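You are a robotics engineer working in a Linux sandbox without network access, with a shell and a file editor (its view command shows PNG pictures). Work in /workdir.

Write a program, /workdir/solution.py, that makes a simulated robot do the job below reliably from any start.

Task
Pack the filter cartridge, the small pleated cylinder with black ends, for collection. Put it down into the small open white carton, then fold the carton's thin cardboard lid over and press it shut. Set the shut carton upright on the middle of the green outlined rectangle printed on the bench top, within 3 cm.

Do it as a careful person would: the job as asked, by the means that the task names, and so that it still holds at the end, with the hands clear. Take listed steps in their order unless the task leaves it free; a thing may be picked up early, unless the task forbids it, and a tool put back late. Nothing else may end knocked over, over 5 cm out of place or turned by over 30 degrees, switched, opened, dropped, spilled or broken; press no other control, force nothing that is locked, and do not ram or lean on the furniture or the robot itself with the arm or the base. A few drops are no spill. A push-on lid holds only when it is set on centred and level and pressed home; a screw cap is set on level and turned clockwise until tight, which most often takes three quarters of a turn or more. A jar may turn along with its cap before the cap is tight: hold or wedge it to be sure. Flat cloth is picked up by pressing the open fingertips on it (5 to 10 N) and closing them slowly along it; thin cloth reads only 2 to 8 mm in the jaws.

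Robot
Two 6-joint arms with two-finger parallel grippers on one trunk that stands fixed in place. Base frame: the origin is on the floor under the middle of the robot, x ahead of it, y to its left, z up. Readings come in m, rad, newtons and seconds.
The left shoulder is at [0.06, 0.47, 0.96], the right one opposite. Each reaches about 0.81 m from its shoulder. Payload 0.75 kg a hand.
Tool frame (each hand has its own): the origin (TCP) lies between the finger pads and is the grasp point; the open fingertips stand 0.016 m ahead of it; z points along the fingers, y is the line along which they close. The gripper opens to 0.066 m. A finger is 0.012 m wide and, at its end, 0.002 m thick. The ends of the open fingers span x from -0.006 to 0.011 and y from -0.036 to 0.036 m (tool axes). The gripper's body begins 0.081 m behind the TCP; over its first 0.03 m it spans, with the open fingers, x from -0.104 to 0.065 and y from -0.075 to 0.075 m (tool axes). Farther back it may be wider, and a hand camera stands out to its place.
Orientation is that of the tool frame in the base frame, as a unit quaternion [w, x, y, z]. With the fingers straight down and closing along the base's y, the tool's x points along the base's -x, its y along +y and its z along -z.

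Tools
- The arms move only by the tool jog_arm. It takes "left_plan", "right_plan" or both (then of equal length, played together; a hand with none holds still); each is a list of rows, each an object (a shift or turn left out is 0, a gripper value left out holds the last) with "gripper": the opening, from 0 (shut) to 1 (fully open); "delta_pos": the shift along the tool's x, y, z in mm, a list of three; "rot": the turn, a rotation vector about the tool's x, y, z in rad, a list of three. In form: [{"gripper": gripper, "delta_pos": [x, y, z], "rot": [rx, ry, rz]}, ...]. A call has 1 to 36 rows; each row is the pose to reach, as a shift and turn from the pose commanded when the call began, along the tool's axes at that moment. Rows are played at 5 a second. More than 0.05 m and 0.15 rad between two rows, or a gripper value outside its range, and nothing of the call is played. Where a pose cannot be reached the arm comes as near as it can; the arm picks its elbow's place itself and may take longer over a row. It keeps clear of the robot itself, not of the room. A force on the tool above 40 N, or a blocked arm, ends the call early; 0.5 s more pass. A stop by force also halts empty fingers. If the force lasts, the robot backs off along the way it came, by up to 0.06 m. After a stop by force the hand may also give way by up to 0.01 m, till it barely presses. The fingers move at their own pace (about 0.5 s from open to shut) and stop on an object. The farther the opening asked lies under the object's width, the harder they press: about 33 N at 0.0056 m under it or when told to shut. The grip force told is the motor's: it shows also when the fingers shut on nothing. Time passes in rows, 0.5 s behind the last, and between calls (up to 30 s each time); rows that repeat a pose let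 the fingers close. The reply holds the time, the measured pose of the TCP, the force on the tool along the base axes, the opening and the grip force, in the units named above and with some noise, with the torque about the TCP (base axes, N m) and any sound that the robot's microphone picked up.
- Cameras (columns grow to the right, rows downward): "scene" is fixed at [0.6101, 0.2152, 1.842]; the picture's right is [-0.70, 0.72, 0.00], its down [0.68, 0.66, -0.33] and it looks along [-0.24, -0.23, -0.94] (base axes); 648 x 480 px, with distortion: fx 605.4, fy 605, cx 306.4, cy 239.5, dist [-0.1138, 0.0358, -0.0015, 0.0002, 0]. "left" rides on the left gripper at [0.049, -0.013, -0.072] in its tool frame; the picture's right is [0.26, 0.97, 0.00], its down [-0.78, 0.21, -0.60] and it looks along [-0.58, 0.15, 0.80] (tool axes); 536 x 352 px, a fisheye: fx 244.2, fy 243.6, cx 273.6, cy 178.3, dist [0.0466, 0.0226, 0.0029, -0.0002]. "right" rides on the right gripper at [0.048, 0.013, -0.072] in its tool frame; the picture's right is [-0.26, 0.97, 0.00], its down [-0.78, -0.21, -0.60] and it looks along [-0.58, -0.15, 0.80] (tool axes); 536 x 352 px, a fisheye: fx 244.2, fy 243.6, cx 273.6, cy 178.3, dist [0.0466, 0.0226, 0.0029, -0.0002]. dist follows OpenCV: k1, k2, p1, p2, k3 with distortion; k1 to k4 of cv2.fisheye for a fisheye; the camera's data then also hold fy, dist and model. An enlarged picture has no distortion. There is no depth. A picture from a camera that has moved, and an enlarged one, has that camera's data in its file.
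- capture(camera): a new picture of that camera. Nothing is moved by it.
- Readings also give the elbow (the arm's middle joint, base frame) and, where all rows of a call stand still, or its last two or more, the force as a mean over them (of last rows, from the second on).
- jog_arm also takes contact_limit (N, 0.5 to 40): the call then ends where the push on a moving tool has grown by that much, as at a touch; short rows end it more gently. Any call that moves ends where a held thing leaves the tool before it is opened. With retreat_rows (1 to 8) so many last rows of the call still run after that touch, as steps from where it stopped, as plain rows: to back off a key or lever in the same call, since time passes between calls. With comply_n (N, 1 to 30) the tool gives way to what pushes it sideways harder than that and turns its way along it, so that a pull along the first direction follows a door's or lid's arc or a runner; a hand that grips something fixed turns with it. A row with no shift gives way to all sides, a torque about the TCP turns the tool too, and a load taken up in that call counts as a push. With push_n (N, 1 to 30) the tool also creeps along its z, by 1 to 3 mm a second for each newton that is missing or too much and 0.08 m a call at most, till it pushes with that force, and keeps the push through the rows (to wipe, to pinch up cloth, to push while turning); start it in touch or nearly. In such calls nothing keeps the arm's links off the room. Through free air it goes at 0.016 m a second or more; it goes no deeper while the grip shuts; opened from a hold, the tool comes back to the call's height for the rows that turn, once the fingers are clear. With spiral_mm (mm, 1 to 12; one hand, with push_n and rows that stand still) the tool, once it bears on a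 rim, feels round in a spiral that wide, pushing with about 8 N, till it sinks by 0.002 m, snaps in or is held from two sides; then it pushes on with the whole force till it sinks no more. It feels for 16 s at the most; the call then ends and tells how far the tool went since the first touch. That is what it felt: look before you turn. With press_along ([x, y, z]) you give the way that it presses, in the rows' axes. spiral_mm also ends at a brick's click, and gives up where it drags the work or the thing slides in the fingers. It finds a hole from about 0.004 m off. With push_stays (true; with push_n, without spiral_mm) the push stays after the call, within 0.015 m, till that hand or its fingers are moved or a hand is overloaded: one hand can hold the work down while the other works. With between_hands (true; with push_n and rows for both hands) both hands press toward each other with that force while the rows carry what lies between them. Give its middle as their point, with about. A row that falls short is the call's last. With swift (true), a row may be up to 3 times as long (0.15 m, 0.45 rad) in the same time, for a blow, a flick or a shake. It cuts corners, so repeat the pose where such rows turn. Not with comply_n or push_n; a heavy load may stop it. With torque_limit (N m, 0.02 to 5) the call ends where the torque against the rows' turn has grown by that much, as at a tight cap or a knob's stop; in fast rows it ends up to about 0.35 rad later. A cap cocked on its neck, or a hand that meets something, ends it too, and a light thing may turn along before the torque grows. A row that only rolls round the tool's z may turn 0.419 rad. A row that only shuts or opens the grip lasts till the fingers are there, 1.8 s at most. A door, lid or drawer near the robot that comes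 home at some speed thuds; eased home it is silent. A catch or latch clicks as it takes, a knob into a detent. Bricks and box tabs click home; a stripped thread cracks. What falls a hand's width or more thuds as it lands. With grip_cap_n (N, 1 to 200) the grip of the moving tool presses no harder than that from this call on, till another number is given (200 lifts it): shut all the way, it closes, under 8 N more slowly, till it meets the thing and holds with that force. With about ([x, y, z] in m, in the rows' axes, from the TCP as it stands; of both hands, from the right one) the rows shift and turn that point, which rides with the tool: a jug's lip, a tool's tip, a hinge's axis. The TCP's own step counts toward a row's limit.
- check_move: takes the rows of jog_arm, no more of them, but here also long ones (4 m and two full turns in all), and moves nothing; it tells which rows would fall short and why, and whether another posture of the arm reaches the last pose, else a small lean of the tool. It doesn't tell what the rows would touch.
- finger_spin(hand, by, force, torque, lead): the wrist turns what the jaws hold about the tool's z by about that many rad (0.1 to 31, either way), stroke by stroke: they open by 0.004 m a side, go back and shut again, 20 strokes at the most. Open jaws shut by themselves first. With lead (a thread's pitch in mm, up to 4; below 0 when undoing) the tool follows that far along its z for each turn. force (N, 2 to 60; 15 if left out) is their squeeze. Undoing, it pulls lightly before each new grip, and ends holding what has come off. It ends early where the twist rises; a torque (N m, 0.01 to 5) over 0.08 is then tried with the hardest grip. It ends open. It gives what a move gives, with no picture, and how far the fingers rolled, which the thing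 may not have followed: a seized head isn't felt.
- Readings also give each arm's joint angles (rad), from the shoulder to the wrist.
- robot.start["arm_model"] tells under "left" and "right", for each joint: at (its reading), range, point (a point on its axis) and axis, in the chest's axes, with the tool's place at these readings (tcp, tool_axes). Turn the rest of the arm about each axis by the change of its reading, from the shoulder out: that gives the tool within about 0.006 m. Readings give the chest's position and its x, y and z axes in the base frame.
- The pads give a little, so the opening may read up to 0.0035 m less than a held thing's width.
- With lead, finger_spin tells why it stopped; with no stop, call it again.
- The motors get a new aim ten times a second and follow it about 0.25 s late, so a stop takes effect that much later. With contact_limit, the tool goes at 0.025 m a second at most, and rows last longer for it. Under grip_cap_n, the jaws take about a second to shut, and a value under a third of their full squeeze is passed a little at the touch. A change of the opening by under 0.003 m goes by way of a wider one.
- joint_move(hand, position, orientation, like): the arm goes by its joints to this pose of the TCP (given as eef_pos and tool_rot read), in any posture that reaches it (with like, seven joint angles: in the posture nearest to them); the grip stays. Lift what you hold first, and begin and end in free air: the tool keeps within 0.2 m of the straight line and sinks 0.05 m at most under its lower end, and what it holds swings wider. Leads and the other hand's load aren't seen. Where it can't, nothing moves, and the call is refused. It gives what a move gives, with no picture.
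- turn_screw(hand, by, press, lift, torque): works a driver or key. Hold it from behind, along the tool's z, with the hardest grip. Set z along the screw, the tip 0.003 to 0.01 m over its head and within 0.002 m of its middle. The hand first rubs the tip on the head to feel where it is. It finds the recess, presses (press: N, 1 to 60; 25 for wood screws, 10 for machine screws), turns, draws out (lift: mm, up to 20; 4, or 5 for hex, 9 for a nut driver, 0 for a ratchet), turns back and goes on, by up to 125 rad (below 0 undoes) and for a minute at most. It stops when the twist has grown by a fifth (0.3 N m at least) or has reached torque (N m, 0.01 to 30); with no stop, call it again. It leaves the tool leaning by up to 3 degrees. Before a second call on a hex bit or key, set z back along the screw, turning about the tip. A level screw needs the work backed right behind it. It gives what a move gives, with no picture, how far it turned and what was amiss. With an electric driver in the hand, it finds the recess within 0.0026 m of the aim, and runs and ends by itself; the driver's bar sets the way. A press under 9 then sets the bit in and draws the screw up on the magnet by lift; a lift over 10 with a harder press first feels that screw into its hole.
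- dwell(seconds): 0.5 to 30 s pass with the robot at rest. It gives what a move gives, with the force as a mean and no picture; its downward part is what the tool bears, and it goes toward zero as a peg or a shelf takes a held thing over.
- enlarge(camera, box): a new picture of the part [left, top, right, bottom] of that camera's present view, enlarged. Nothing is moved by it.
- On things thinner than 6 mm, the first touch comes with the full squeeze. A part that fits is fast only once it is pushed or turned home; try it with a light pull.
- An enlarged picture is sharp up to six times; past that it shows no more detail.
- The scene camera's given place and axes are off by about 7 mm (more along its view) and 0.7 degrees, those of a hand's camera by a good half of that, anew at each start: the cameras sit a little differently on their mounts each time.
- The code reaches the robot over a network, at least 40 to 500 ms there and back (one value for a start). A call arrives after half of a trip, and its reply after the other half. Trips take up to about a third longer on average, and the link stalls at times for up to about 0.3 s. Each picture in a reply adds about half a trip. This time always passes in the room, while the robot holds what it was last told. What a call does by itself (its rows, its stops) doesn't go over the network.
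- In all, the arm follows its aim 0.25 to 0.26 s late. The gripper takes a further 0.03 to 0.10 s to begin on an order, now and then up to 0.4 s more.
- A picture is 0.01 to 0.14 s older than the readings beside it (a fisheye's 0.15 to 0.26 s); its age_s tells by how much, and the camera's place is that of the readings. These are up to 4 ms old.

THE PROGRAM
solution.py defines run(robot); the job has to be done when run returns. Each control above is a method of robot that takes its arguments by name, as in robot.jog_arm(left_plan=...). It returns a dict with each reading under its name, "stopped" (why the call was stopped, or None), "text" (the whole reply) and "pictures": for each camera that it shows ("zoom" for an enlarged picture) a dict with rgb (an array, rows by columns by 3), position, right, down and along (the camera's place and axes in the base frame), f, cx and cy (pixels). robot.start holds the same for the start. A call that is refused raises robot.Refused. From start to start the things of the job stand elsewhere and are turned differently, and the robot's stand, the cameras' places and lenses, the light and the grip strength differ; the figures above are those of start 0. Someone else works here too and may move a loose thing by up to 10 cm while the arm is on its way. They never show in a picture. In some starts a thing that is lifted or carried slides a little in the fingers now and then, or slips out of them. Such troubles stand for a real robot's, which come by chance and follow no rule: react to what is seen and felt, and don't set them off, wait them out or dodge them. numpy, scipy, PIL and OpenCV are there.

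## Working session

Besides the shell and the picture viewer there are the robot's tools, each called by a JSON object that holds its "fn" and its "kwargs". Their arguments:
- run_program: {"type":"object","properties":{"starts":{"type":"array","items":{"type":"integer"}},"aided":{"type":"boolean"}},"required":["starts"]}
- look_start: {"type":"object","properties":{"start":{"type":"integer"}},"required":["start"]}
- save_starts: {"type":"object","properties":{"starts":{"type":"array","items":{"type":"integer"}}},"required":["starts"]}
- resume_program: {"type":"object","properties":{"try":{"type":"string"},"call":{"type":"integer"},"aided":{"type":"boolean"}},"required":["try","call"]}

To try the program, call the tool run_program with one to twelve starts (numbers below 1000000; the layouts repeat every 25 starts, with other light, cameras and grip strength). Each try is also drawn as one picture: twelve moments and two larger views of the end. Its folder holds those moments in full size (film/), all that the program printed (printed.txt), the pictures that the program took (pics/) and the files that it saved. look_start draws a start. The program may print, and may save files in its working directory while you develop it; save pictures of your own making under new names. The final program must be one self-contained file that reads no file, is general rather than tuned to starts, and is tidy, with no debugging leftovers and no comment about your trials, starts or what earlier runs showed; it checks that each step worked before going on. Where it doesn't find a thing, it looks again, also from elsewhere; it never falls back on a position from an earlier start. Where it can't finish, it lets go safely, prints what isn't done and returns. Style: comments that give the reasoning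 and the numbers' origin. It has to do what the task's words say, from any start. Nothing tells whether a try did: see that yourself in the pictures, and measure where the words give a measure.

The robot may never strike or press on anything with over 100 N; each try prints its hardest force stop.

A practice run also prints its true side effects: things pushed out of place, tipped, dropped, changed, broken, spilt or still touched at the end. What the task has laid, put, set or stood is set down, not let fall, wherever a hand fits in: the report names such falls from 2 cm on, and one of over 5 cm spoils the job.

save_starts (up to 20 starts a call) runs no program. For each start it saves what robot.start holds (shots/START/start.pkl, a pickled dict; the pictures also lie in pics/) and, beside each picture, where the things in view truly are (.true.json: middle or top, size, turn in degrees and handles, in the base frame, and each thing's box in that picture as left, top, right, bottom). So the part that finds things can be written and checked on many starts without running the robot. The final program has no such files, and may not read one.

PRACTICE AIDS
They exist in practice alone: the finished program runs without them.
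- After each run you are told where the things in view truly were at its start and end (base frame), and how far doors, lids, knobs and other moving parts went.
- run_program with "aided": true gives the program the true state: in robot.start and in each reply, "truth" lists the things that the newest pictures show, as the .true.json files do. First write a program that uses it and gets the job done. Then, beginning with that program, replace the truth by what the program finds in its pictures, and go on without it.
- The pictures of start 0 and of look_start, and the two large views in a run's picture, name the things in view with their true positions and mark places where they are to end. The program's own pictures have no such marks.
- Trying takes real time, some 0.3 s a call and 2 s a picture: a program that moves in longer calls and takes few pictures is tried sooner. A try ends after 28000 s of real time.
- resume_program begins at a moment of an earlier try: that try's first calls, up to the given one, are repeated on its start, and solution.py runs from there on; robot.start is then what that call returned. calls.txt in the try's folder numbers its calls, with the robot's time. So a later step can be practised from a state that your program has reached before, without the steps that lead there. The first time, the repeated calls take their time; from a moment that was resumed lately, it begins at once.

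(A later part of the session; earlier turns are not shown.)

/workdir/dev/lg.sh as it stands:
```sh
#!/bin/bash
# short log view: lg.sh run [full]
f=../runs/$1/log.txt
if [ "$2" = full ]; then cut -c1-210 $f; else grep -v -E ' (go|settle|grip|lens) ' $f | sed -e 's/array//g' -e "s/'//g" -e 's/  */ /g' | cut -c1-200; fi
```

```bash
cd /workdir/dev; wc -l p*.py; ./lg.sh 020_start60 | cut -c1-220 | head -150
```

```text
  276 p1_base.py
  308 p2_vision.py
  286 p3_scene.py
  191 p4_arm.py
  259 p5_plan.py
  402 p6_task.py
   23 p8_lay.py
   80 p9_debug.py
 1825 total
 4.0 fit_lid 0 130 0.59
 4.0 fit_cart 1 bench True 0.77 1.00
 4.0 SURVEY carton [446.8 -45.6] 62 130 cart [452.6 174.3] True packed False shut False mark [ 514.2 -202.9] 
 4.0 plan cartridge 157 24 0.2s None
 4.0 plan carton 18 732 0.1s None
 4.0 plan carton 18 3328 0.4s (right, w60, tilt 58, cost 0.7, to, ([500., 80.]), 30, n, 24, h 16)
 4.0 >> Moving the carton with the right hand.
 25.1 aim 2 right carton True 0.67 d [ 4. -16.5 -9.4] shift [-2.7 9.6 6.2] twist [ 2.9 0.9 -0.7]
 30.3 aim 3 right carton False 0.16 d [-7.2 3.6 -3.5] shift [-2.7 9.6 6.2] twist [ 2.9 0.9 -0.7]
 30.3 >> Looking again: the right hand does not find the carton where it was.
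 36.0 fit_lid 4 0 0.22
 36.0 fit_lid 5 130 0.57
 36.0 fit_cart 6 bench True 0.77 1.00
 36.0 SURVEY carton [527. -88.] 62 130 cart [452.6 174.2] True packed False shut False mark [ 514.2 -202.9] 
 36.0 plan cartridge 158 24 0.1s None
 36.0 plan carton 9 732 0.0s None
 36.0 plan carton 9 3777 0.3s (right, w60, tilt 58, cost 0.4, to, ([500., 80.]), 30, n, 19, h 16)
 36.0 >> Moving the carton with the right hand.
 56.3 aim 7 right carton True 0.66 d [-1.8 -6.5 -6. ] shift [-1. 7.8 7.4] twist [ 3.2 0.2 -0.5]
 63.7 aim 8 right carton True 0.63 d [-8.8 6.9 1.7] shift [7.2 0.9 5.5] twist [ 3.4 0.1 -0.9]
 71.2 aim 9 right carton True 0.66 d [ 0.1 0.9 -0. ] shift [6. 0.9 5.9] twist [ 3. -0.1 -1.8]
 95.5 fit_lid 10 125 0.70
 95.5 fit_cart 11 bench True 0.76 1.00
 95.5 SURVEY carton [495.6 83.9] 32 125 cart [452.6 174.2] True packed False shut False mark [ 514.2 -202.9] 
 95.5 plan cartridge 27 24 0.1s None
 95.5 plan carton 4 732 0.5s (left, w2, tilt -15, cost 1.5, to, ([540., 320.]), 45, n, 18, h 16)
 95.5 >> Moving the carton with the left hand.
106.1 aim 12 left carton True 0.74 d [ 14.2 -11.4 0.2] shift [-1.6 20. 3.7] twist [-1.4 3.7 -3.8]
113.6 aim 13 left carton True 0.57 d [-1.4 -1. 0.8] shift [-1.6 21. 2.2] twist [-1.6 2.6 -3.1]
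137.6 fit_lid 14 125 0.56
137.6 fit_cart 15 bench True 0.77 1.00
137.6 SURVEY carton [540.6 317.2] 46 125 cart [452.6 174.2] True packed False shut False mark [ 514.2 -202.9] 
137.6 plan cartridge 152 24 1.0s (left, w36, tilt -15, cost 0.1, to, ([540.6, 317.2]), 16, n, 16, h 16)
137.6 >> Putting the cartridge in with the left hand.
148.0 aim 16 left cartridge True 0.78 d [10.1 11. -2.5] shift [-4.5 15.7 5.1] twist [-2.2 2.8 -0. ]
152.3 aim 17 left cartridge True 0.70 d [-2.3 -1.9 1.9] shift [-1.2 17.6 3.1] twist [-2.2 3.8 -0. ]
164.8 in_hand 18 0.66 [ 1.1 1. -0.3] [0.2 0.3 0.1]
164.8 aim 19 left carton True 0.68 d [-0.3 2.7 -3.1] shift [-0.8 14.6 6.2] twist [-2. 4. -2.5]
171.8 in_hand 20 0.65 [ 0.9 1.3 -0.5] [0.1 0.3 0.6]
171.8 aim 21 left carton True 0.56 d [ 0.5 -1.1 1. ] shift [-0.7 14.7 5.2] twist [-1.5 4.3 -2.4]
190.9 fit_lid 22 125 0.57
190.9 fit_cart 23 inside True 0.69 0.44
190.9 SURVEY carton [542.5 318.6] 47 125 cart [544.5 318.8] True packed True shut False mark [ 514.2 -202.9] 
190.9 plan carton 18 145 0.0s (left, w60, tilt 58, cost 0.4, to, ([500., 100.]), 30, n, 16, h 16)
190.9 >> Moving the carton with the left hand.
199.3 aim 24 left carton True 0.47 d [12.7 -1.9 13.6] shift [-7.2 15.7 -5.3] twist [ 1.3 3.6 -1.6]
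208.1 aim 25 left carton True 0.68 d [ 0.2 -13.5 2.7] shift [-4.3 27.3 -6.5] twist [0.8 5. 1.1]
215.5 aim 26 left carton True 0.68 d [-0.2 -0.9 -0.1] shift [-4.2 28.2 -6.5] twist [0.8 4.9 1. ]
235.7 fit_lid 27 125 0.64
235.7 fit_cart 28 inside True 0.67 0.67
235.7 SURVEY carton [508.8 105. ] 30 125 cart [508.6 102.2] True packed True shut False mark [ 514.2 -202.9] 
235.7 >> Folding the lid over.
244.0 aim 29 right carton True 0.63 d [ 11.9 -13.6 7.9] shift [-0.8 7.2 -1.2] twist [2.3 1.7 0.8]
251.6 aim 30 right carton True 0.73 d [-6. 5.9 2.2] shift [ 4.6 2.3 -3.3] twist [1.9 1.5 0.1]
254.9 aim 31 right carton True 0.69 d [ 0.1 0.5 -0.1] shift [ 4.1 2.2 -3.4] twist [ 1.8 1.2 -0.2]
264.8 aim 32 left carton False 0.37 d [ 7.1 9. -2.8] shift [-4.2 28.2 -6.5] twist [0. 0. 0.]
264.8 >> Looking again: the left hand does not find the carton where it was.
279.9 fit_lid 33 125 0.63
279.9 fit_cart 34 inside True 0.66 0.67
279.9 SURVEY carton [510. 105.4] 30 125 cart [510.1 102.4] True packed True shut False mark [ 514.2 -202.9] 
279.9 >> Folding the lid over.
288.0 aim 35 right carton True 0.62 d [ 10.8 -12.9 -1.7] shift [-1.1 7.2 -0.9] twist [2.3 1.8 1. ]
296.9 aim 36 right carton True 0.73 d [-6. 6.1 2.4] shift [ 4. 2.3 -3.5] twist [2. 1.3 0.1]
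300.2 aim 37 right carton True 0.69 d [-0.1 0.1 -0.1] shift [ 3.8 2.4 -3.5] twist [ 1.9 1.1 -0.1]
310.0 aim 38 left carton False 0.40 d [11.3 5.8 -5.3] shift [-4.2 28.2 -6.5] twist [0. 0. 0.]
310.0 >> Looking again: the left hand does not find the carton where it was.
325.3 fit_lid 39 125 0.62
325.3 fit_cart 40 inside True 0.67 0.67
325.3 SURVEY carton [511.6 105.8] 30 125 cart [511.9 102.7] True packed True shut False mark [ 514.2 -202.9] 
325.3 plan carton 4 127 0.0s (left, w60, tilt 58, cost 0.5, to, ([500., 60.]), 15, n, 7, h 16)
325.3 >> Moving the carton with the left hand.
334.3 aim 41 left carton True 0.61 d [6.6 9.6 7.1] shift [ 3. 18.1 -3.3] twist [ 1.2 5.8 -1.4]
341.7 aim 42 left carton True 0.68 d [ -1.9 -15.1 2.8] shift [ 6.2 29.3 -6.4] twist [1.4 5.7 2.2]
349.2 aim 43 left carton True 0.71 d [-0.9 -0.4 -0.2] shift [ 7. 29.3 -6.7] twist [1.6 5.4 2.5]
367.1 fit_lid 44 125 0.65
367.1 fit_cart 45 inside True 0.64 0.00
367.1 SURVEY carton [501.8 62.4] 15 125 cart [501.9 58.1] True packed True shut False mark [ 514.2 -202.9] 
367.1 >> Folding the lid over.
375.4 aim 46 right carton True 0.62 d [ 11.3 -12.3 2.3] shift [-2.4 8.7 -3.1] twist [1.8 1.8 0.7]
384.2 aim 47 right carton True 0.72 d [-4.7 7.9 2.8] shift [ 1.7 2.2 -5.9] twist [ 1.2 1.5 -0.2]
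388.8 aim 48 right carton True 0.69 d [ 0. 0.2 -0.3] shift [ 1.5 2.4 -5.9] twist [ 1.1 1.3 -0.4]
398.7 aim 49 left carton False 0.36 d [ 6.8 12.9 8.4] shift [ 7. 29.3 -6.7] twist [0. 0. 0.]
398.7 >> Looking again: the left hand does not find the carton where it was.
413.8 fit_lid 50 115 0.67
413.8 fit_cart 51 inside True 0.63 0.67
413.8 SURVEY carton [501.8 63.9] 14 115 cart [502.6 58.7] True packed True shut False mark [ 514.2 -202.9] 
413.8 >> Folding the lid over.
422.0 aim 52 right carton True 0.58 d [ 9.3 -13.7 0.6] shift [-2.7 8.3 -4.2] twist [2.4 1.8 0.8]
430.9 aim 53 right carton True 0.69 d [-4.4 7.1 2.2] shift [ 1.1 2.8 -6.4] twist [ 1.9 1.6 -0.3]
437.1 aim 54 right carton True 0.63 d [ 0.2 0.3 -0.3] shift [ 0.5 3.1 -6.3] twist [ 1.7 1.3 -0.7]
446.8 aim 55 left carton False 0.38 d [10.1 8.3 3.8] shift [ 7. 29.3 -6.7] twist [0. 0. 0.]
446.8 >> Looking again: the left hand does not find the carton where it was.
461.9 fit_lid 56 115 0.66
461.9 fit_cart 57 inside True 0.63 0.67
461.9 SURVEY carton [503. 64.5] 15 115 cart [503.5 59.1] True packed True shut False mark [ 514.2 -202.9] 
461.9 plan carton 2 123 0.0s (left, w60, tilt 58, cost 0.4, to, ([500., 160.]), 45, n, 10, h 16)
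461.9 >> Moving the carton with the left hand.
471.1 aim 58 left carton True 0.54 d [15.8 7.8 6.9] shift [ 2.7 17.3 -5.4] twist [ 2.7 4.9 -1.3]
478.9 aim 59 left carton True 0.59 d [12. -8.6 4.7] shift [-8.1 21.6 -9. ] twist [1.3 5.6 2.3]
483.6 aim 60 left carton True 0.63 d [-11.1 -9. -4.2] shift [ 1.7 32.5 -6. ] twist [ 2.6 4.5 -0.6]
486.9 aim 61 left carton True 0.62 d [ 1.3 -0. -0.2] shift [-0.1 32.6 -6.6] twist [ 2.8 4. -0.8]
506.0 fit_lid 62 115 0.70
506.0 fit_cart 63 inside True 0.68 1.00
506.0 SURVEY carton [502.3 157.4] 49 115 cart [502.7 153.2] True packed True shut False mark [ 514.2 -202.9] 
506.0 >> Folding the lid over.
514.2 aim 64 right carton True 0.58 d [ 7.7 -12.6 -9.6] shift [-0. 5.8 1.1] twist [3.3 2.2 0.7]
523.3 aim 65 right carton True 0.66 d [-7. 3.7 0.4] shift [5.3 3.3 0.8] twist [ 2.9 1.8 -0.7]
530.8 aim 66 right carton True 0.65 d [-0.3 0.4 -0.3] shift [5.1 3.2 1. ] twist [ 2.9 1.6 -1.1]
540.8 aim 67 left carton False 0.40 d [ 26.3 -17.1 5.8] shift [-0.1 32.6 -6.6] twist [0. 0. 0.]
540.8 >> Looking again: the left hand does not find the carton where it was.
556.6 fit_lid 68 115 0.69
556.6 fit_cart 69 inside True 0.68 0.00
556.6 SURVEY carton [502.2 158.9] 49 115 cart [504.2 153.9] True packed True shut False mark [ 514.2 -202.9] 
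556.6 >> Folding the lid over.
564.6 aim 70 right carton True 0.64 d [ 13.9 -11.9 -2.6] shift [-2.7 6.8 1.9] twist [2.7 1.8 0.7]
571.0 aim 71 right carton True 0.68 d [-7.8 3.2 0.7] shift [4.1 4.4 1.3] twist [ 2.5 1.6 -0.2]
578.4 aim 72 right carton True 0.68 d [-0.4 0.7 -0. ] shift [3.7 4.2 0.9] twist [ 2.4 1. -0.6]
588.3 aim 73 left carton False 0.39 d [23.4 -7.8 9. ] shift [-0.1 32.6 -6.6] twist [0. 0. 0.]
588.3 >> Looking again: the left hand does not find the carton where it was.
603.7 fit_lid 74 115 0.61
603.7 fit_cart 75 inside True 0.67 0.00
603.7 SURVEY carton [502.8 159.8] 49 115 cart [505.4 154. ] True packed True shut False mark [ 514.2 -202.9] 
603.7 plan carton 3 116 0.0s (right, w60, tilt 58, cost 2.4, to, ([520., 60.]), 75, n, 10, h 16)
603.7 >> Moving the carton with the right hand.
611.9 aim 76 right carton True 0.58 d [12.8 -9.9 -3.6] shift [-7. 9.4 2.7] twist [1.5 0.5 0.4]
619.5 aim 77 right carton True 0.60 d [-10.1 4. 0.6] shift [4.2 4.3 1.5] twist [2.4 1.1 1.1]
626.9 aim 78 right carton True 0.57 d [0. 0.6 0.3] shift [2.9 4. 0.1] twist [ 2.5 -0.2 0.7]
644.3 fit_lid 79 105 0.48
644.3 fit_cart 80 inside True 0.57 0.67
644.3 SURVEY carton [527.6 55.7] 74 105 cart [529.4 53.5] True packed True shut False mark [ 514.2 -202.9] 
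644.3 >> Folding the lid over.
652.1 aim 81 right carton True 0.62 d [ 5. -10.4 -12.8] shift [-1.8 5.8 7.8] twist [ 2.9 -0.2 0.6]
661.2 aim 82 right carton True 0.63 d [-11.9 4.4 0.7] shift [8.6 1.7 7.2] twist [ 2.8 0. -0.8]
668.6 aim 83 right carton True 0.60 d [-0.5 -0.1 -0.2] shift [8.4 1.7 7.1] twist [ 3. -0.4 -1.2]
678.8 aim 84 left carton True 0.62 d [ 2.1 17.7 1. ] shift [ 4.3 15.5 -3.2] twist [-0.4 2.3 0.4]
690.8 ! jog_arm None [heard: click]
695.4 fit_lid 85 0 0.00
702.2 plan carton 1 24 0.0s (right, w60, tilt 58, cost 0.4, to, ([ 514.2, -202.9]), 60, n, 18, h 16)
702.2 >> Setting the carton on the rectangle.
718.6 fit_lid 86 0 0.66
718.6 SURVEY carton [ 514.1 -207.6] 57 0 cart [ 514.1 -207.6] True packed True shut True mark [ 514.2 -202.9] 
718.6 >> Done: the shut carton stands 5 mm from the rectangles middle.
```

```bash
cd /workdir/dev; cat p6_task.py
```

```text
# --------------------------------------------------------------------- the job
ROUNDS = 24                     # a plain run takes four or five


class Job:
    def __init__(self, robot):
        self.robot = robot
        self.arms = {hand: Arm(robot, hand) for hand in HANDS}
        self.mark = self.bench = self.carton = self.cartridge = None
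        self.expected = {"carton": None, "cartridge": None}     # where to look first
        self.likely_lid = LID_OPEN
        self.packed = self.shut = self.delivered = False
        self.tried, self.unsuited = [], []      # holds used and carton poses given up so far
        self.missed = []                        # where a hand found nothing
        self.bold = False                       # set when there was no plan of the gentlest kind

    # ---- looking
    def views(self, scene):
        """The scene camera's view and then, for what that does not show, the hands' from above."""
        yield scene
        places = [("left", (0.38, 0.3)), ("left", (0.42, 0.08)), ("right", (0.42, -0.08)), ("right", (0.42, -0.28))]
        if self.carton is not None:
            behind = self.carton.pose[:2, 3] + 0.05 * unit(self.carton.pose[:2, 3] - scene.whole.eye[:2])
            places.insert(0, ("left" if behind[1] > 0 else "right", behind))
        for hand, place in places:
            arm = self.arms[hand]
            axes = tool_axes(bearing(place - SHOULDER[hand][:2]), rad(15))
            arm.come_to(drawn_in(hand, pose(axes, [*place, BENCH_Z] - 0.19 * axes[:, 2])))
            if self.carton is not None and np.linalg.norm(self.carton.pose[:2, 3] - place) < 0.1:
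                with suppress(Retry):
                    arm.aim_at(self.carton, 0.03)
            yield arm.view()
            arm.park()

    def survey(self):
        """With the hands out of the way, find everything afresh.  Tells whether all was found."""
        for arm in self.arms.values():
            arm.park()
        scene = View(self.robot, "scene")
        self.carton = self.cartridge = None
        for view in self.views(scene):
            if self.mark is None:
                self.mark = find_mark(view.whole)
            doubt = partial(self.doubt, self.missed if view is scene else [])
            if self.carton is None:
                self.note_carton(find_carton(view, self.expected["carton"], self.likely_lid, doubt))
            if self.carton is not None and self.cartridge is None:
                self.note_cartridge(view, doubt)
            if self.mark is not None and self.cartridge is not None:
                break
        else:
            print("The rectangle, the carton or the cartridge is not to be seen.")
            self.missed = []
            return False
        for arm in self.arms.values():
            arm.park()
        self.bench = Bench(scene.whole, self.mark, [self.carton, self.cartridge])
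        self.expected = {"carton": self.carton.pose, "cartridge": self.cartridge.pose}
        self.likely_lid = self.carton.lid
        self.delivered = self.shut and self.off_centre() < 0.02
        return True

    def doubt(self, missed, T):
        """Nothing stands beyond the bench's edge, and a find counts for less each time a hand has missed it."""
        beyond = self.mark is not None and from_edge(T[:3, 3], self.mark) < -0.03
        return beyond + 0.08 * sum(gap(T, other)[0] < 0.015 for other in missed)

    def note_carton(self, carton):
        before = self.expected["carton"]
        if carton is not None and carton.lid <= 30 and before is not None:
            # From above, a nearly shut carton looks the same either way round.
            flip = np.pi * (carton.pose[:3, 0] @ before[:3, 0] < 0)
            carton = Carton(carton.pose @ pose(rot_z(flip), 0), 0 if self.shut else carton.lid)
        self.shut = self.shut and (carton is None or carton.lid == 0)
        self.carton = carton

    def note_cartridge(self, view, doubt):
        carton = self.carton
        if self.packed and carton.lid < 75:         # the lid hides what was seen to be in there
            self.cartridge = Cartridge(standing_at(carton.pose[:2, 3], BENCH_Z + FLOOR))
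            return
        places = [lambda: find_cartridge(view, carton, self.expected["cartridge"], doubt),
                  lambda: find_inside(view, carton)]
        for find in places[::-1] if self.packed else places:
            self.cartridge = find()
            if self.cartridge is not None:
                self.packed = carton.contains(self.cartridge.pose[:3, 3])
                return

    def off_centre(self):
        return np.linalg.norm(self.carton.pose[:2, 3] - self.mark[:2, 3])

    # ---- handling
    def usable(self, holds, own, others):
        """A hold that comes up again has failed before, so it costs more each time."""
        holds = usable(holds, self.bench, own, others)
        for hold in holds:
            hold.cost += 0.7 * sum(map(hold.resembles, self.tried))
        return holds

    def plan(self, thing, holds, goals, costs, other, into=False):
        """Things travel just off the bench, where a slip does no harm, unless there is no such way."""
        low = LOW if thing is self.carton or thing.standing else 2 * LOW
        plan = plan_carry(self.bench, thing, holds, goals, costs, other, low, into)
        if plan is None and self.bold:
            plan = plan_carry(self.bench, thing, holds, goals, costs, other, HIGH, into)
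        return plan

    def take(self, hold, thing):
        """Aim, go in and grip.  Gives the arm and its pose in the thing's frame."""
        arm = self.arms[hold.hand]
        self.tried.append(hold)
        arm.come_to(hold.look)
        self.missed.append(thing.pose)
        arm.aim_at(thing, 0.03)
        self.missed = []
        if hold.opening < MAX_OPENING:
            arm.grip(hold.opening)
        # Half of the play that the fingers have on each side of the thing.
        tolerance = min((hold.opening - hold.width) / 4, 0.004)
        for _ in range(3):
            arm.go(hold.near)
            arm.settle(tolerance)
            arm.aim_at(thing, 0.01)
            error = apply(inverse(hold.near), arm.pose[:3, 3])
            if abs(error[1]) < tolerance and np.linalg.norm(error) < 0.006:
                break
        arm.hold = hold
        arm.go(hold.pose, step=0.006)
        if gap(arm.pose, hold.pose)[0] > 0.011:
            raise Retry(f"the fingers met something on the way to the {thing.name}")
        arm.grip(0, 15 if hold.width == 2 * BOX_Y else 25)      # gently on the hollow carton
        if not arm.holding():
            raise Retry(f"the fingers did not close on the {thing.name}")
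        arm.trail = [arm.aim]
        return arm, inverse(thing.pose) @ arm.pose

    def set_down(self, arm, grip, route, goal):
        """Carry along the route and lower a little past the bench, which the soft arm gives."""
        arm.go(*route @ grip)
        arm.settle(0.004)
        arm.go(shifted(goal @ grip, -0.004 * UP), step=0.005)
        arm.trail = []

    def move(self, thing, plan):
        """Carry out a plan, if there is one."""
        if plan is None:
            return False
        hold, route, goal = plan
        print(f"Moving the {thing.name} with the {hold.hand} hand.")
        arm, grip = self.take(hold, thing)
        self.expected[thing.name] = goal
        self.set_down(arm, grip, route, goal)
        return True

    # ---- step 1: bring carton and cartridge within easy reach
    def carton_places(self):
        """Poses for the carton: clear of the bench's things, of the rectangle's middle and of where it is."""
        spots = self.bench.spots(0.078)
        spots = spots[np.linalg.norm(spots - self.mark[:3, 3], axis=1) > 0.08]
        poses = np.array([carton_at(spot, yaw) for spot in spots for yaw in YAWS])
        avoided = [self.carton.pose] + ([] if self.bold else self.unsuited)
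        return poses[np.min([self.remoteness(poses, T) for T in avoided], axis=0) > 0.5]

    @staticmethod
    def remoteness(poses, T):
        """Distance and turn in one figure: 1 for each 0.1 m and for each radian."""
        turn = np.arccos(np.clip(poses[:, :3, 1] @ T[:3, 1], -1, 1))
        return np.linalg.norm(poses[:, :3, 3] - T[:3, 3], axis=1) / 0.1 + turn

    def move_carton(self, poses, costs, stages=None):
        """To the cheapest pose in reach; failing that, to one of the stages on the way there."""
        carton, loose = self.carton, None if self.packed else self.cartridge
        if not np.isfinite(costs).any():
            return False
        # Only for want of any other hold may the inner finger nudge the packed cartridge aside.
        own = np.vstack([carton.points, self.cartridge.points]) if self.packed and not self.bold else carton.points
        holds = self.usable([hold for hand in HANDS for hold in carton_holds(hand, carton)], own,
                            NO_POINTS if loose is None else loose.points)
        choices = [(poses, costs + 0.08 * self.remoteness(poses, carton.pose))]
        if stages is not None:
            best = poses[costs.argmin()]
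            left_over = self.remoteness(stages, best)
            nearer = left_over < self.remoteness(carton.pose[None], best) - 0.4
            choices.append((stages, np.where(nearer, left_over, np.inf)))
        for goals, costs in choices:
            if loose is not None:
                costs = np.where(np.linalg.norm(goals[:, :2, 3] - loose.pose[:2, 3], axis=1) > 0.1, costs, np.inf)
            fair = np.isfinite(costs)
            if self.move(carton, self.plan(carton, holds, goals[fair], costs[fair], loose)):
                self.unsuited.append(carton.pose)
                return True
        return False

    def cartridge_holds(self, others):
        holds = [hold for hand in HANDS for hold in cartridge_holds(hand, self.cartridge)]
        return self.usable(holds, NO_POINTS, others)

    def cartridge_places(self, apart):
        """Spots for the cartridge at least this far from the carton."""
        spots = self.bench.spots(0.06)
        return spots[np.linalg.norm(spots - self.carton.pose[:3, 3], axis=1) > apart]

    def handiness(self, spots, hand):
        """As a cost: an arm works best 0.4 m from its shoulder, and the left has more bench to itself."""
        return (8 * np.abs(np.linalg.norm(spots - SHOULDER[hand], axis=1) - 0.4) + 2 * (hand == "right")
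                + 2 * np.linalg.norm(spots - self.cartridge.pose[:3, 3], axis=1))

    def move_cartridge(self):
        """Stand it on a handier spot; if it lies awkwardly, first turn it where it lies."""
        cartridge, holds = self.cartridge, self.cartridge_holds(self.carton.points)
        spots = self.cartridge_places(0.15)
        if cartridge.standing:
            spots = spots[np.linalg.norm(spots - cartridge.pose[:3, 3], axis=1) > 0.06]
        goals = standing_on(spots)
        plan = self.plan(cartridge, holds, goals, self.handiness(goals[:, :3, 3], "left"), self.carton)
        for hand in HANDS:
            if plan is None and not cartridge.standing and len(spots):
                goals = np.array([lying_at(spot, bearing(SHOULDER[hand] - spot) + turn)
                                  for spot in spots for turn in rad([-60, 60])])
                costs = self.handiness(goals[:, :3, 3], hand)
                better = (costs < costs.min() + 1) & (self.remoteness(goals, cartridge.pose) > 0.5)
                plan = self.plan(cartridge, holds, goals[better], costs[better], self.carton)
        if plan is not None:
            self.unsuited = []
        return self.move(cartridge, plan)

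    # ---- step 2: pack
    def pack(self):
        """Put the cartridge in, or make the one move that this needs first."""
        bench, carton, cartridge = self.bench, self.carton, self.cartridge
        if not cartridge.standing and self.move_cartridge():
            return True
        plan, poses = None, self.carton_places()
        packing, folding = np.full(len(poses), np.inf), fold_costs(bench, poses, carton.lid)
        if cartridge.standing:
            goals = np.array([carton.pose @ pose(rot_z(yaw), (FLOOR + CART_HALF) * UP) for yaw in YAWS])
            plan = self.plan(cartridge, self.cartridge_holds(carton.points), goals, 0, carton, into=True)
            # Once the carton has been moved twice, moving it again is unlikely to help.
            weary = len(self.unsuited) >= 2
            if plan is not None and (weary or all(map(self.plan_fold, self.carton_give_or_take()))):
                return self.insert(*plan)
            if weary and self.move_cartridge():
                return True
            packing = pack_costs(poses, carton.lid, cartridge, self.cartridge_holds(NO_POINTS))
        # The carton is best moved while empty, to where it can be both filled and shut.
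        if self.move_carton(poses, packing + folding):
            return True
        if plan is not None:
            return self.insert(*plan)
        return (self.move_carton(poses, packing + np.minimum(folding, 3), poses)
                or self.move_cartridge() or self.move_carton(poses, folding, poses))

    def insert(self, hold, route, goal):
        print(f"Putting the cartridge in with the {hold.hand} hand.")
        arm, grip = self.take(hold, self.cartridge)
        hold.opening, hold.up = RELEASE, 0.06
        arm.go(*route @ grip)
        for span in (0.024, 0.01):
            arm.settle()
            view = arm.view()
            held = self.in_hand(arm, view, grip)
            view.ignore([Cartridge(arm.pose @ held).points])
            try:
                arm.aim_at(self.carton, span, view)
            except Retry:
                self.set_aside(arm, grip)
                raise
            # Centre the cartridge as it now sits in the fingers, and find how low it hangs.
            end = goal @ grip
            sits = Cartridge(end @ held)
            end = shifted(end, [*(goal - sits.pose)[:2, 3], BENCH_Z + FLOOR - sits.points[:, 2].min()])
            arm.go(shifted(end, (BOX_H - FLOOR + 0.012) * UP), step=0.008)
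        arm.go(shifted(end, -0.002 * UP), step=0.006)
        if arm.pose[2, 3] > end[2, 3] + 0.012:
            raise Retry("the cartridge did not go down into the carton")
        arm.trail, self.packed, self.unsuited = [], True, []
        # Fingers that bear on both end walls would lift the carton, so they feel for
        # the walls and come out halfway between these and the cartridge.
        arm.grip(RELEASE + 0.005, 10)
        hold.opening = (arm.opening + hold.width) / 2
        arm.let_go()
        arm.grip(RELEASE + 0.012)
        if arm.opening < RELEASE + 0.009:
            arm.go(end, step=0.006)
            arm.hold, hold.opening = hold, hold.width + 0.001
            raise Retry("the carton came up with the fingers")
        return True

    def set_aside(self, arm, grip):
        """The carton may now be 0.1 m off in any direction: stand the cartridge beyond that."""
        goals = standing_on(self.cartridge_places(0.2))
        tools = goals @ grip
        costs = strain(arm.hand, tools) + 0.1 * np.abs(joints_for(arm.hand, tools) - arm.aim).sum(axis=1)
        for i in np.argsort(costs)[:np.isfinite(costs).sum()]:
            if hand_room(self.bench, NO_POINTS, tools[[i]], MAX_OPENING) > MARGIN:
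                above = shifted(goals[i], 2 * LOW * UP)
                arm.rise()
                arm.come_to(above @ grip)
                self.expected["cartridge"] = goals[i]
                self.set_down(arm, grip, above[None], goals[i])
                return

    @staticmethod
    def in_hand(arm, view, grip):
        """The cartridge's pose in the tool frame: it may have slid since it was gripped."""
        guess = Cartridge(arm.pose @ inverse(grip))
        picture = view.close_up(guess.points, 0.015)
        swings = [angle * arm.pose[:3, 1] for angle in rad([-24, -12, 0, 12, 24])]
        guesses = search(picture, cartridge_outline, guess.pose, (0.009, 0.009, 0.012), swings, step=0.0015)
        score, found = best_fit(picture, cartridge_outline, guesses, 0.005, rad(8), guess.pose)
        return inverse(arm.pose) @ (found if score > 0.35 else guess.pose)

    # ---- step 3: shut
    def carton_give_or_take(self):
        """The carton as the next look may find it: a few millimetres off."""
        return [Carton(shifted(self.carton.pose, shift), self.carton.lid) for shift in ring(0.003, 0, 4)]

    def plan_fold(self, carton):
        """The right hand's clamp and the left hand's path, if the carton's place suits both."""
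        for clamp in self.usable(clamps("right", carton.pose)[:1], carton.points, NO_POINTS):
            cost, path = plan_fold(self.bench, carton, clamp)
            if cost < (9 if self.bold else 1.8) and self.off_centre() > 0.05:
                return clamp, path
        return None

    def close(self):
        """Shut the lid, or first move the carton to where that can be done."""
        plan = self.plan_fold(self.carton)
        if plan is None:
            poses = self.carton_places()
            return self.move_carton(poses, fold_costs(self.bench, poses, self.carton.lid), poses)
        print("Folding the lid over.")
        (hold, path), left = plan, self.arms["left"]
        right, grip = self.take(hold, self.carton)
        left.come_to(drawn_in("left", path[0]))
        left.aim_at(self.carton, 0.024)
        left.grip(0)
        left.go(path[1])
        left.settle()
        left.clicked, self.likely_lid = False, 0
        left.go(*path[2:], step=0.008)
        # The arm gives about 2 mm for each newton, so these depths press with some 6 and 14 N.
        for depth in (0.012, 0.028):
            left.go(shifted(path[-1], -depth * UP), step=0.004)
            left.go(shifted(path[-1], 0.035 * UP), step=0.01)
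            flat = self.lid_seen_by(right) == 0
            if flat and left.clicked:
                break
        if not flat:
            raise Retry("the lid is not down")
        self.shut, self.carton = True, Carton(self.carton.pose, 0)
        left.park()
        plan = self.plan(self.carton, [hold], self.on_mark(), 0, None)
        if plan is not None:
            print("Setting the carton on the rectangle.")
            self.expected["carton"] = plan[2]
            self.set_down(right, grip, *plan[1:])
        return True

    def lid_seen_by(self, arm):
        """How far the folded lid stands ajar.  The clamping hand's camera faces the carton's end,
        where even a small gap shows."""
        picture = arm.view().close_up(self.carton.points, 0.01)
        body = carton_outline(None)
        guesses = search(picture, body, self.carton.pose, (0.006,) * 3, [0 * UP], count=3, step=0.001)
        leeway = (0.003, rad(2))
        seen = best_fit(picture, body, guesses, *leeway)[1]
        return fit_lid(picture, [seen], range(0, 46, 5), None, leeway).lid

    # ---- step 4: deliver
    def on_mark(self):
        return np.array([carton_at(self.mark[:2, 3], yaw) for yaw in YAWS])

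    def deliver(self):
        return self.move_carton(self.on_mark(), np.zeros(len(YAWS)), self.carton_places())

    def still_to_do(self):
        steps = (("the cartridge is not in the carton", self.packed), ("the lid is not shut", self.shut),
                 ("the carton is not on the middle of the rectangle", self.delivered))
        return [words for words, done in steps if not done]


def run(robot):
    job, idle = Job(robot), 0       # idle: rounds in a row that found nothing to do
    for _ in range(ROUNDS):
        try:
            seen = job.survey()
            if seen and job.delivered:
                print(f"Done: the shut carton stands {1000 * job.off_centre():.0f} mm from the rectangle's middle.")
                return
            step = job.deliver if job.shut else job.close if job.packed else job.pack
            idle = 0 if seen and step() else idle + 1
            job.bold = seen and idle > 0
        except Retry as trouble:
            print(f"Looking again: {trouble}.")
        if idle == 3:
            break
    for arm in job.arms.values():
        with suppress(Retry):
            arm.park()
    print("Not finished: " + "; ".join(job.still_to_do()) + ".")
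```

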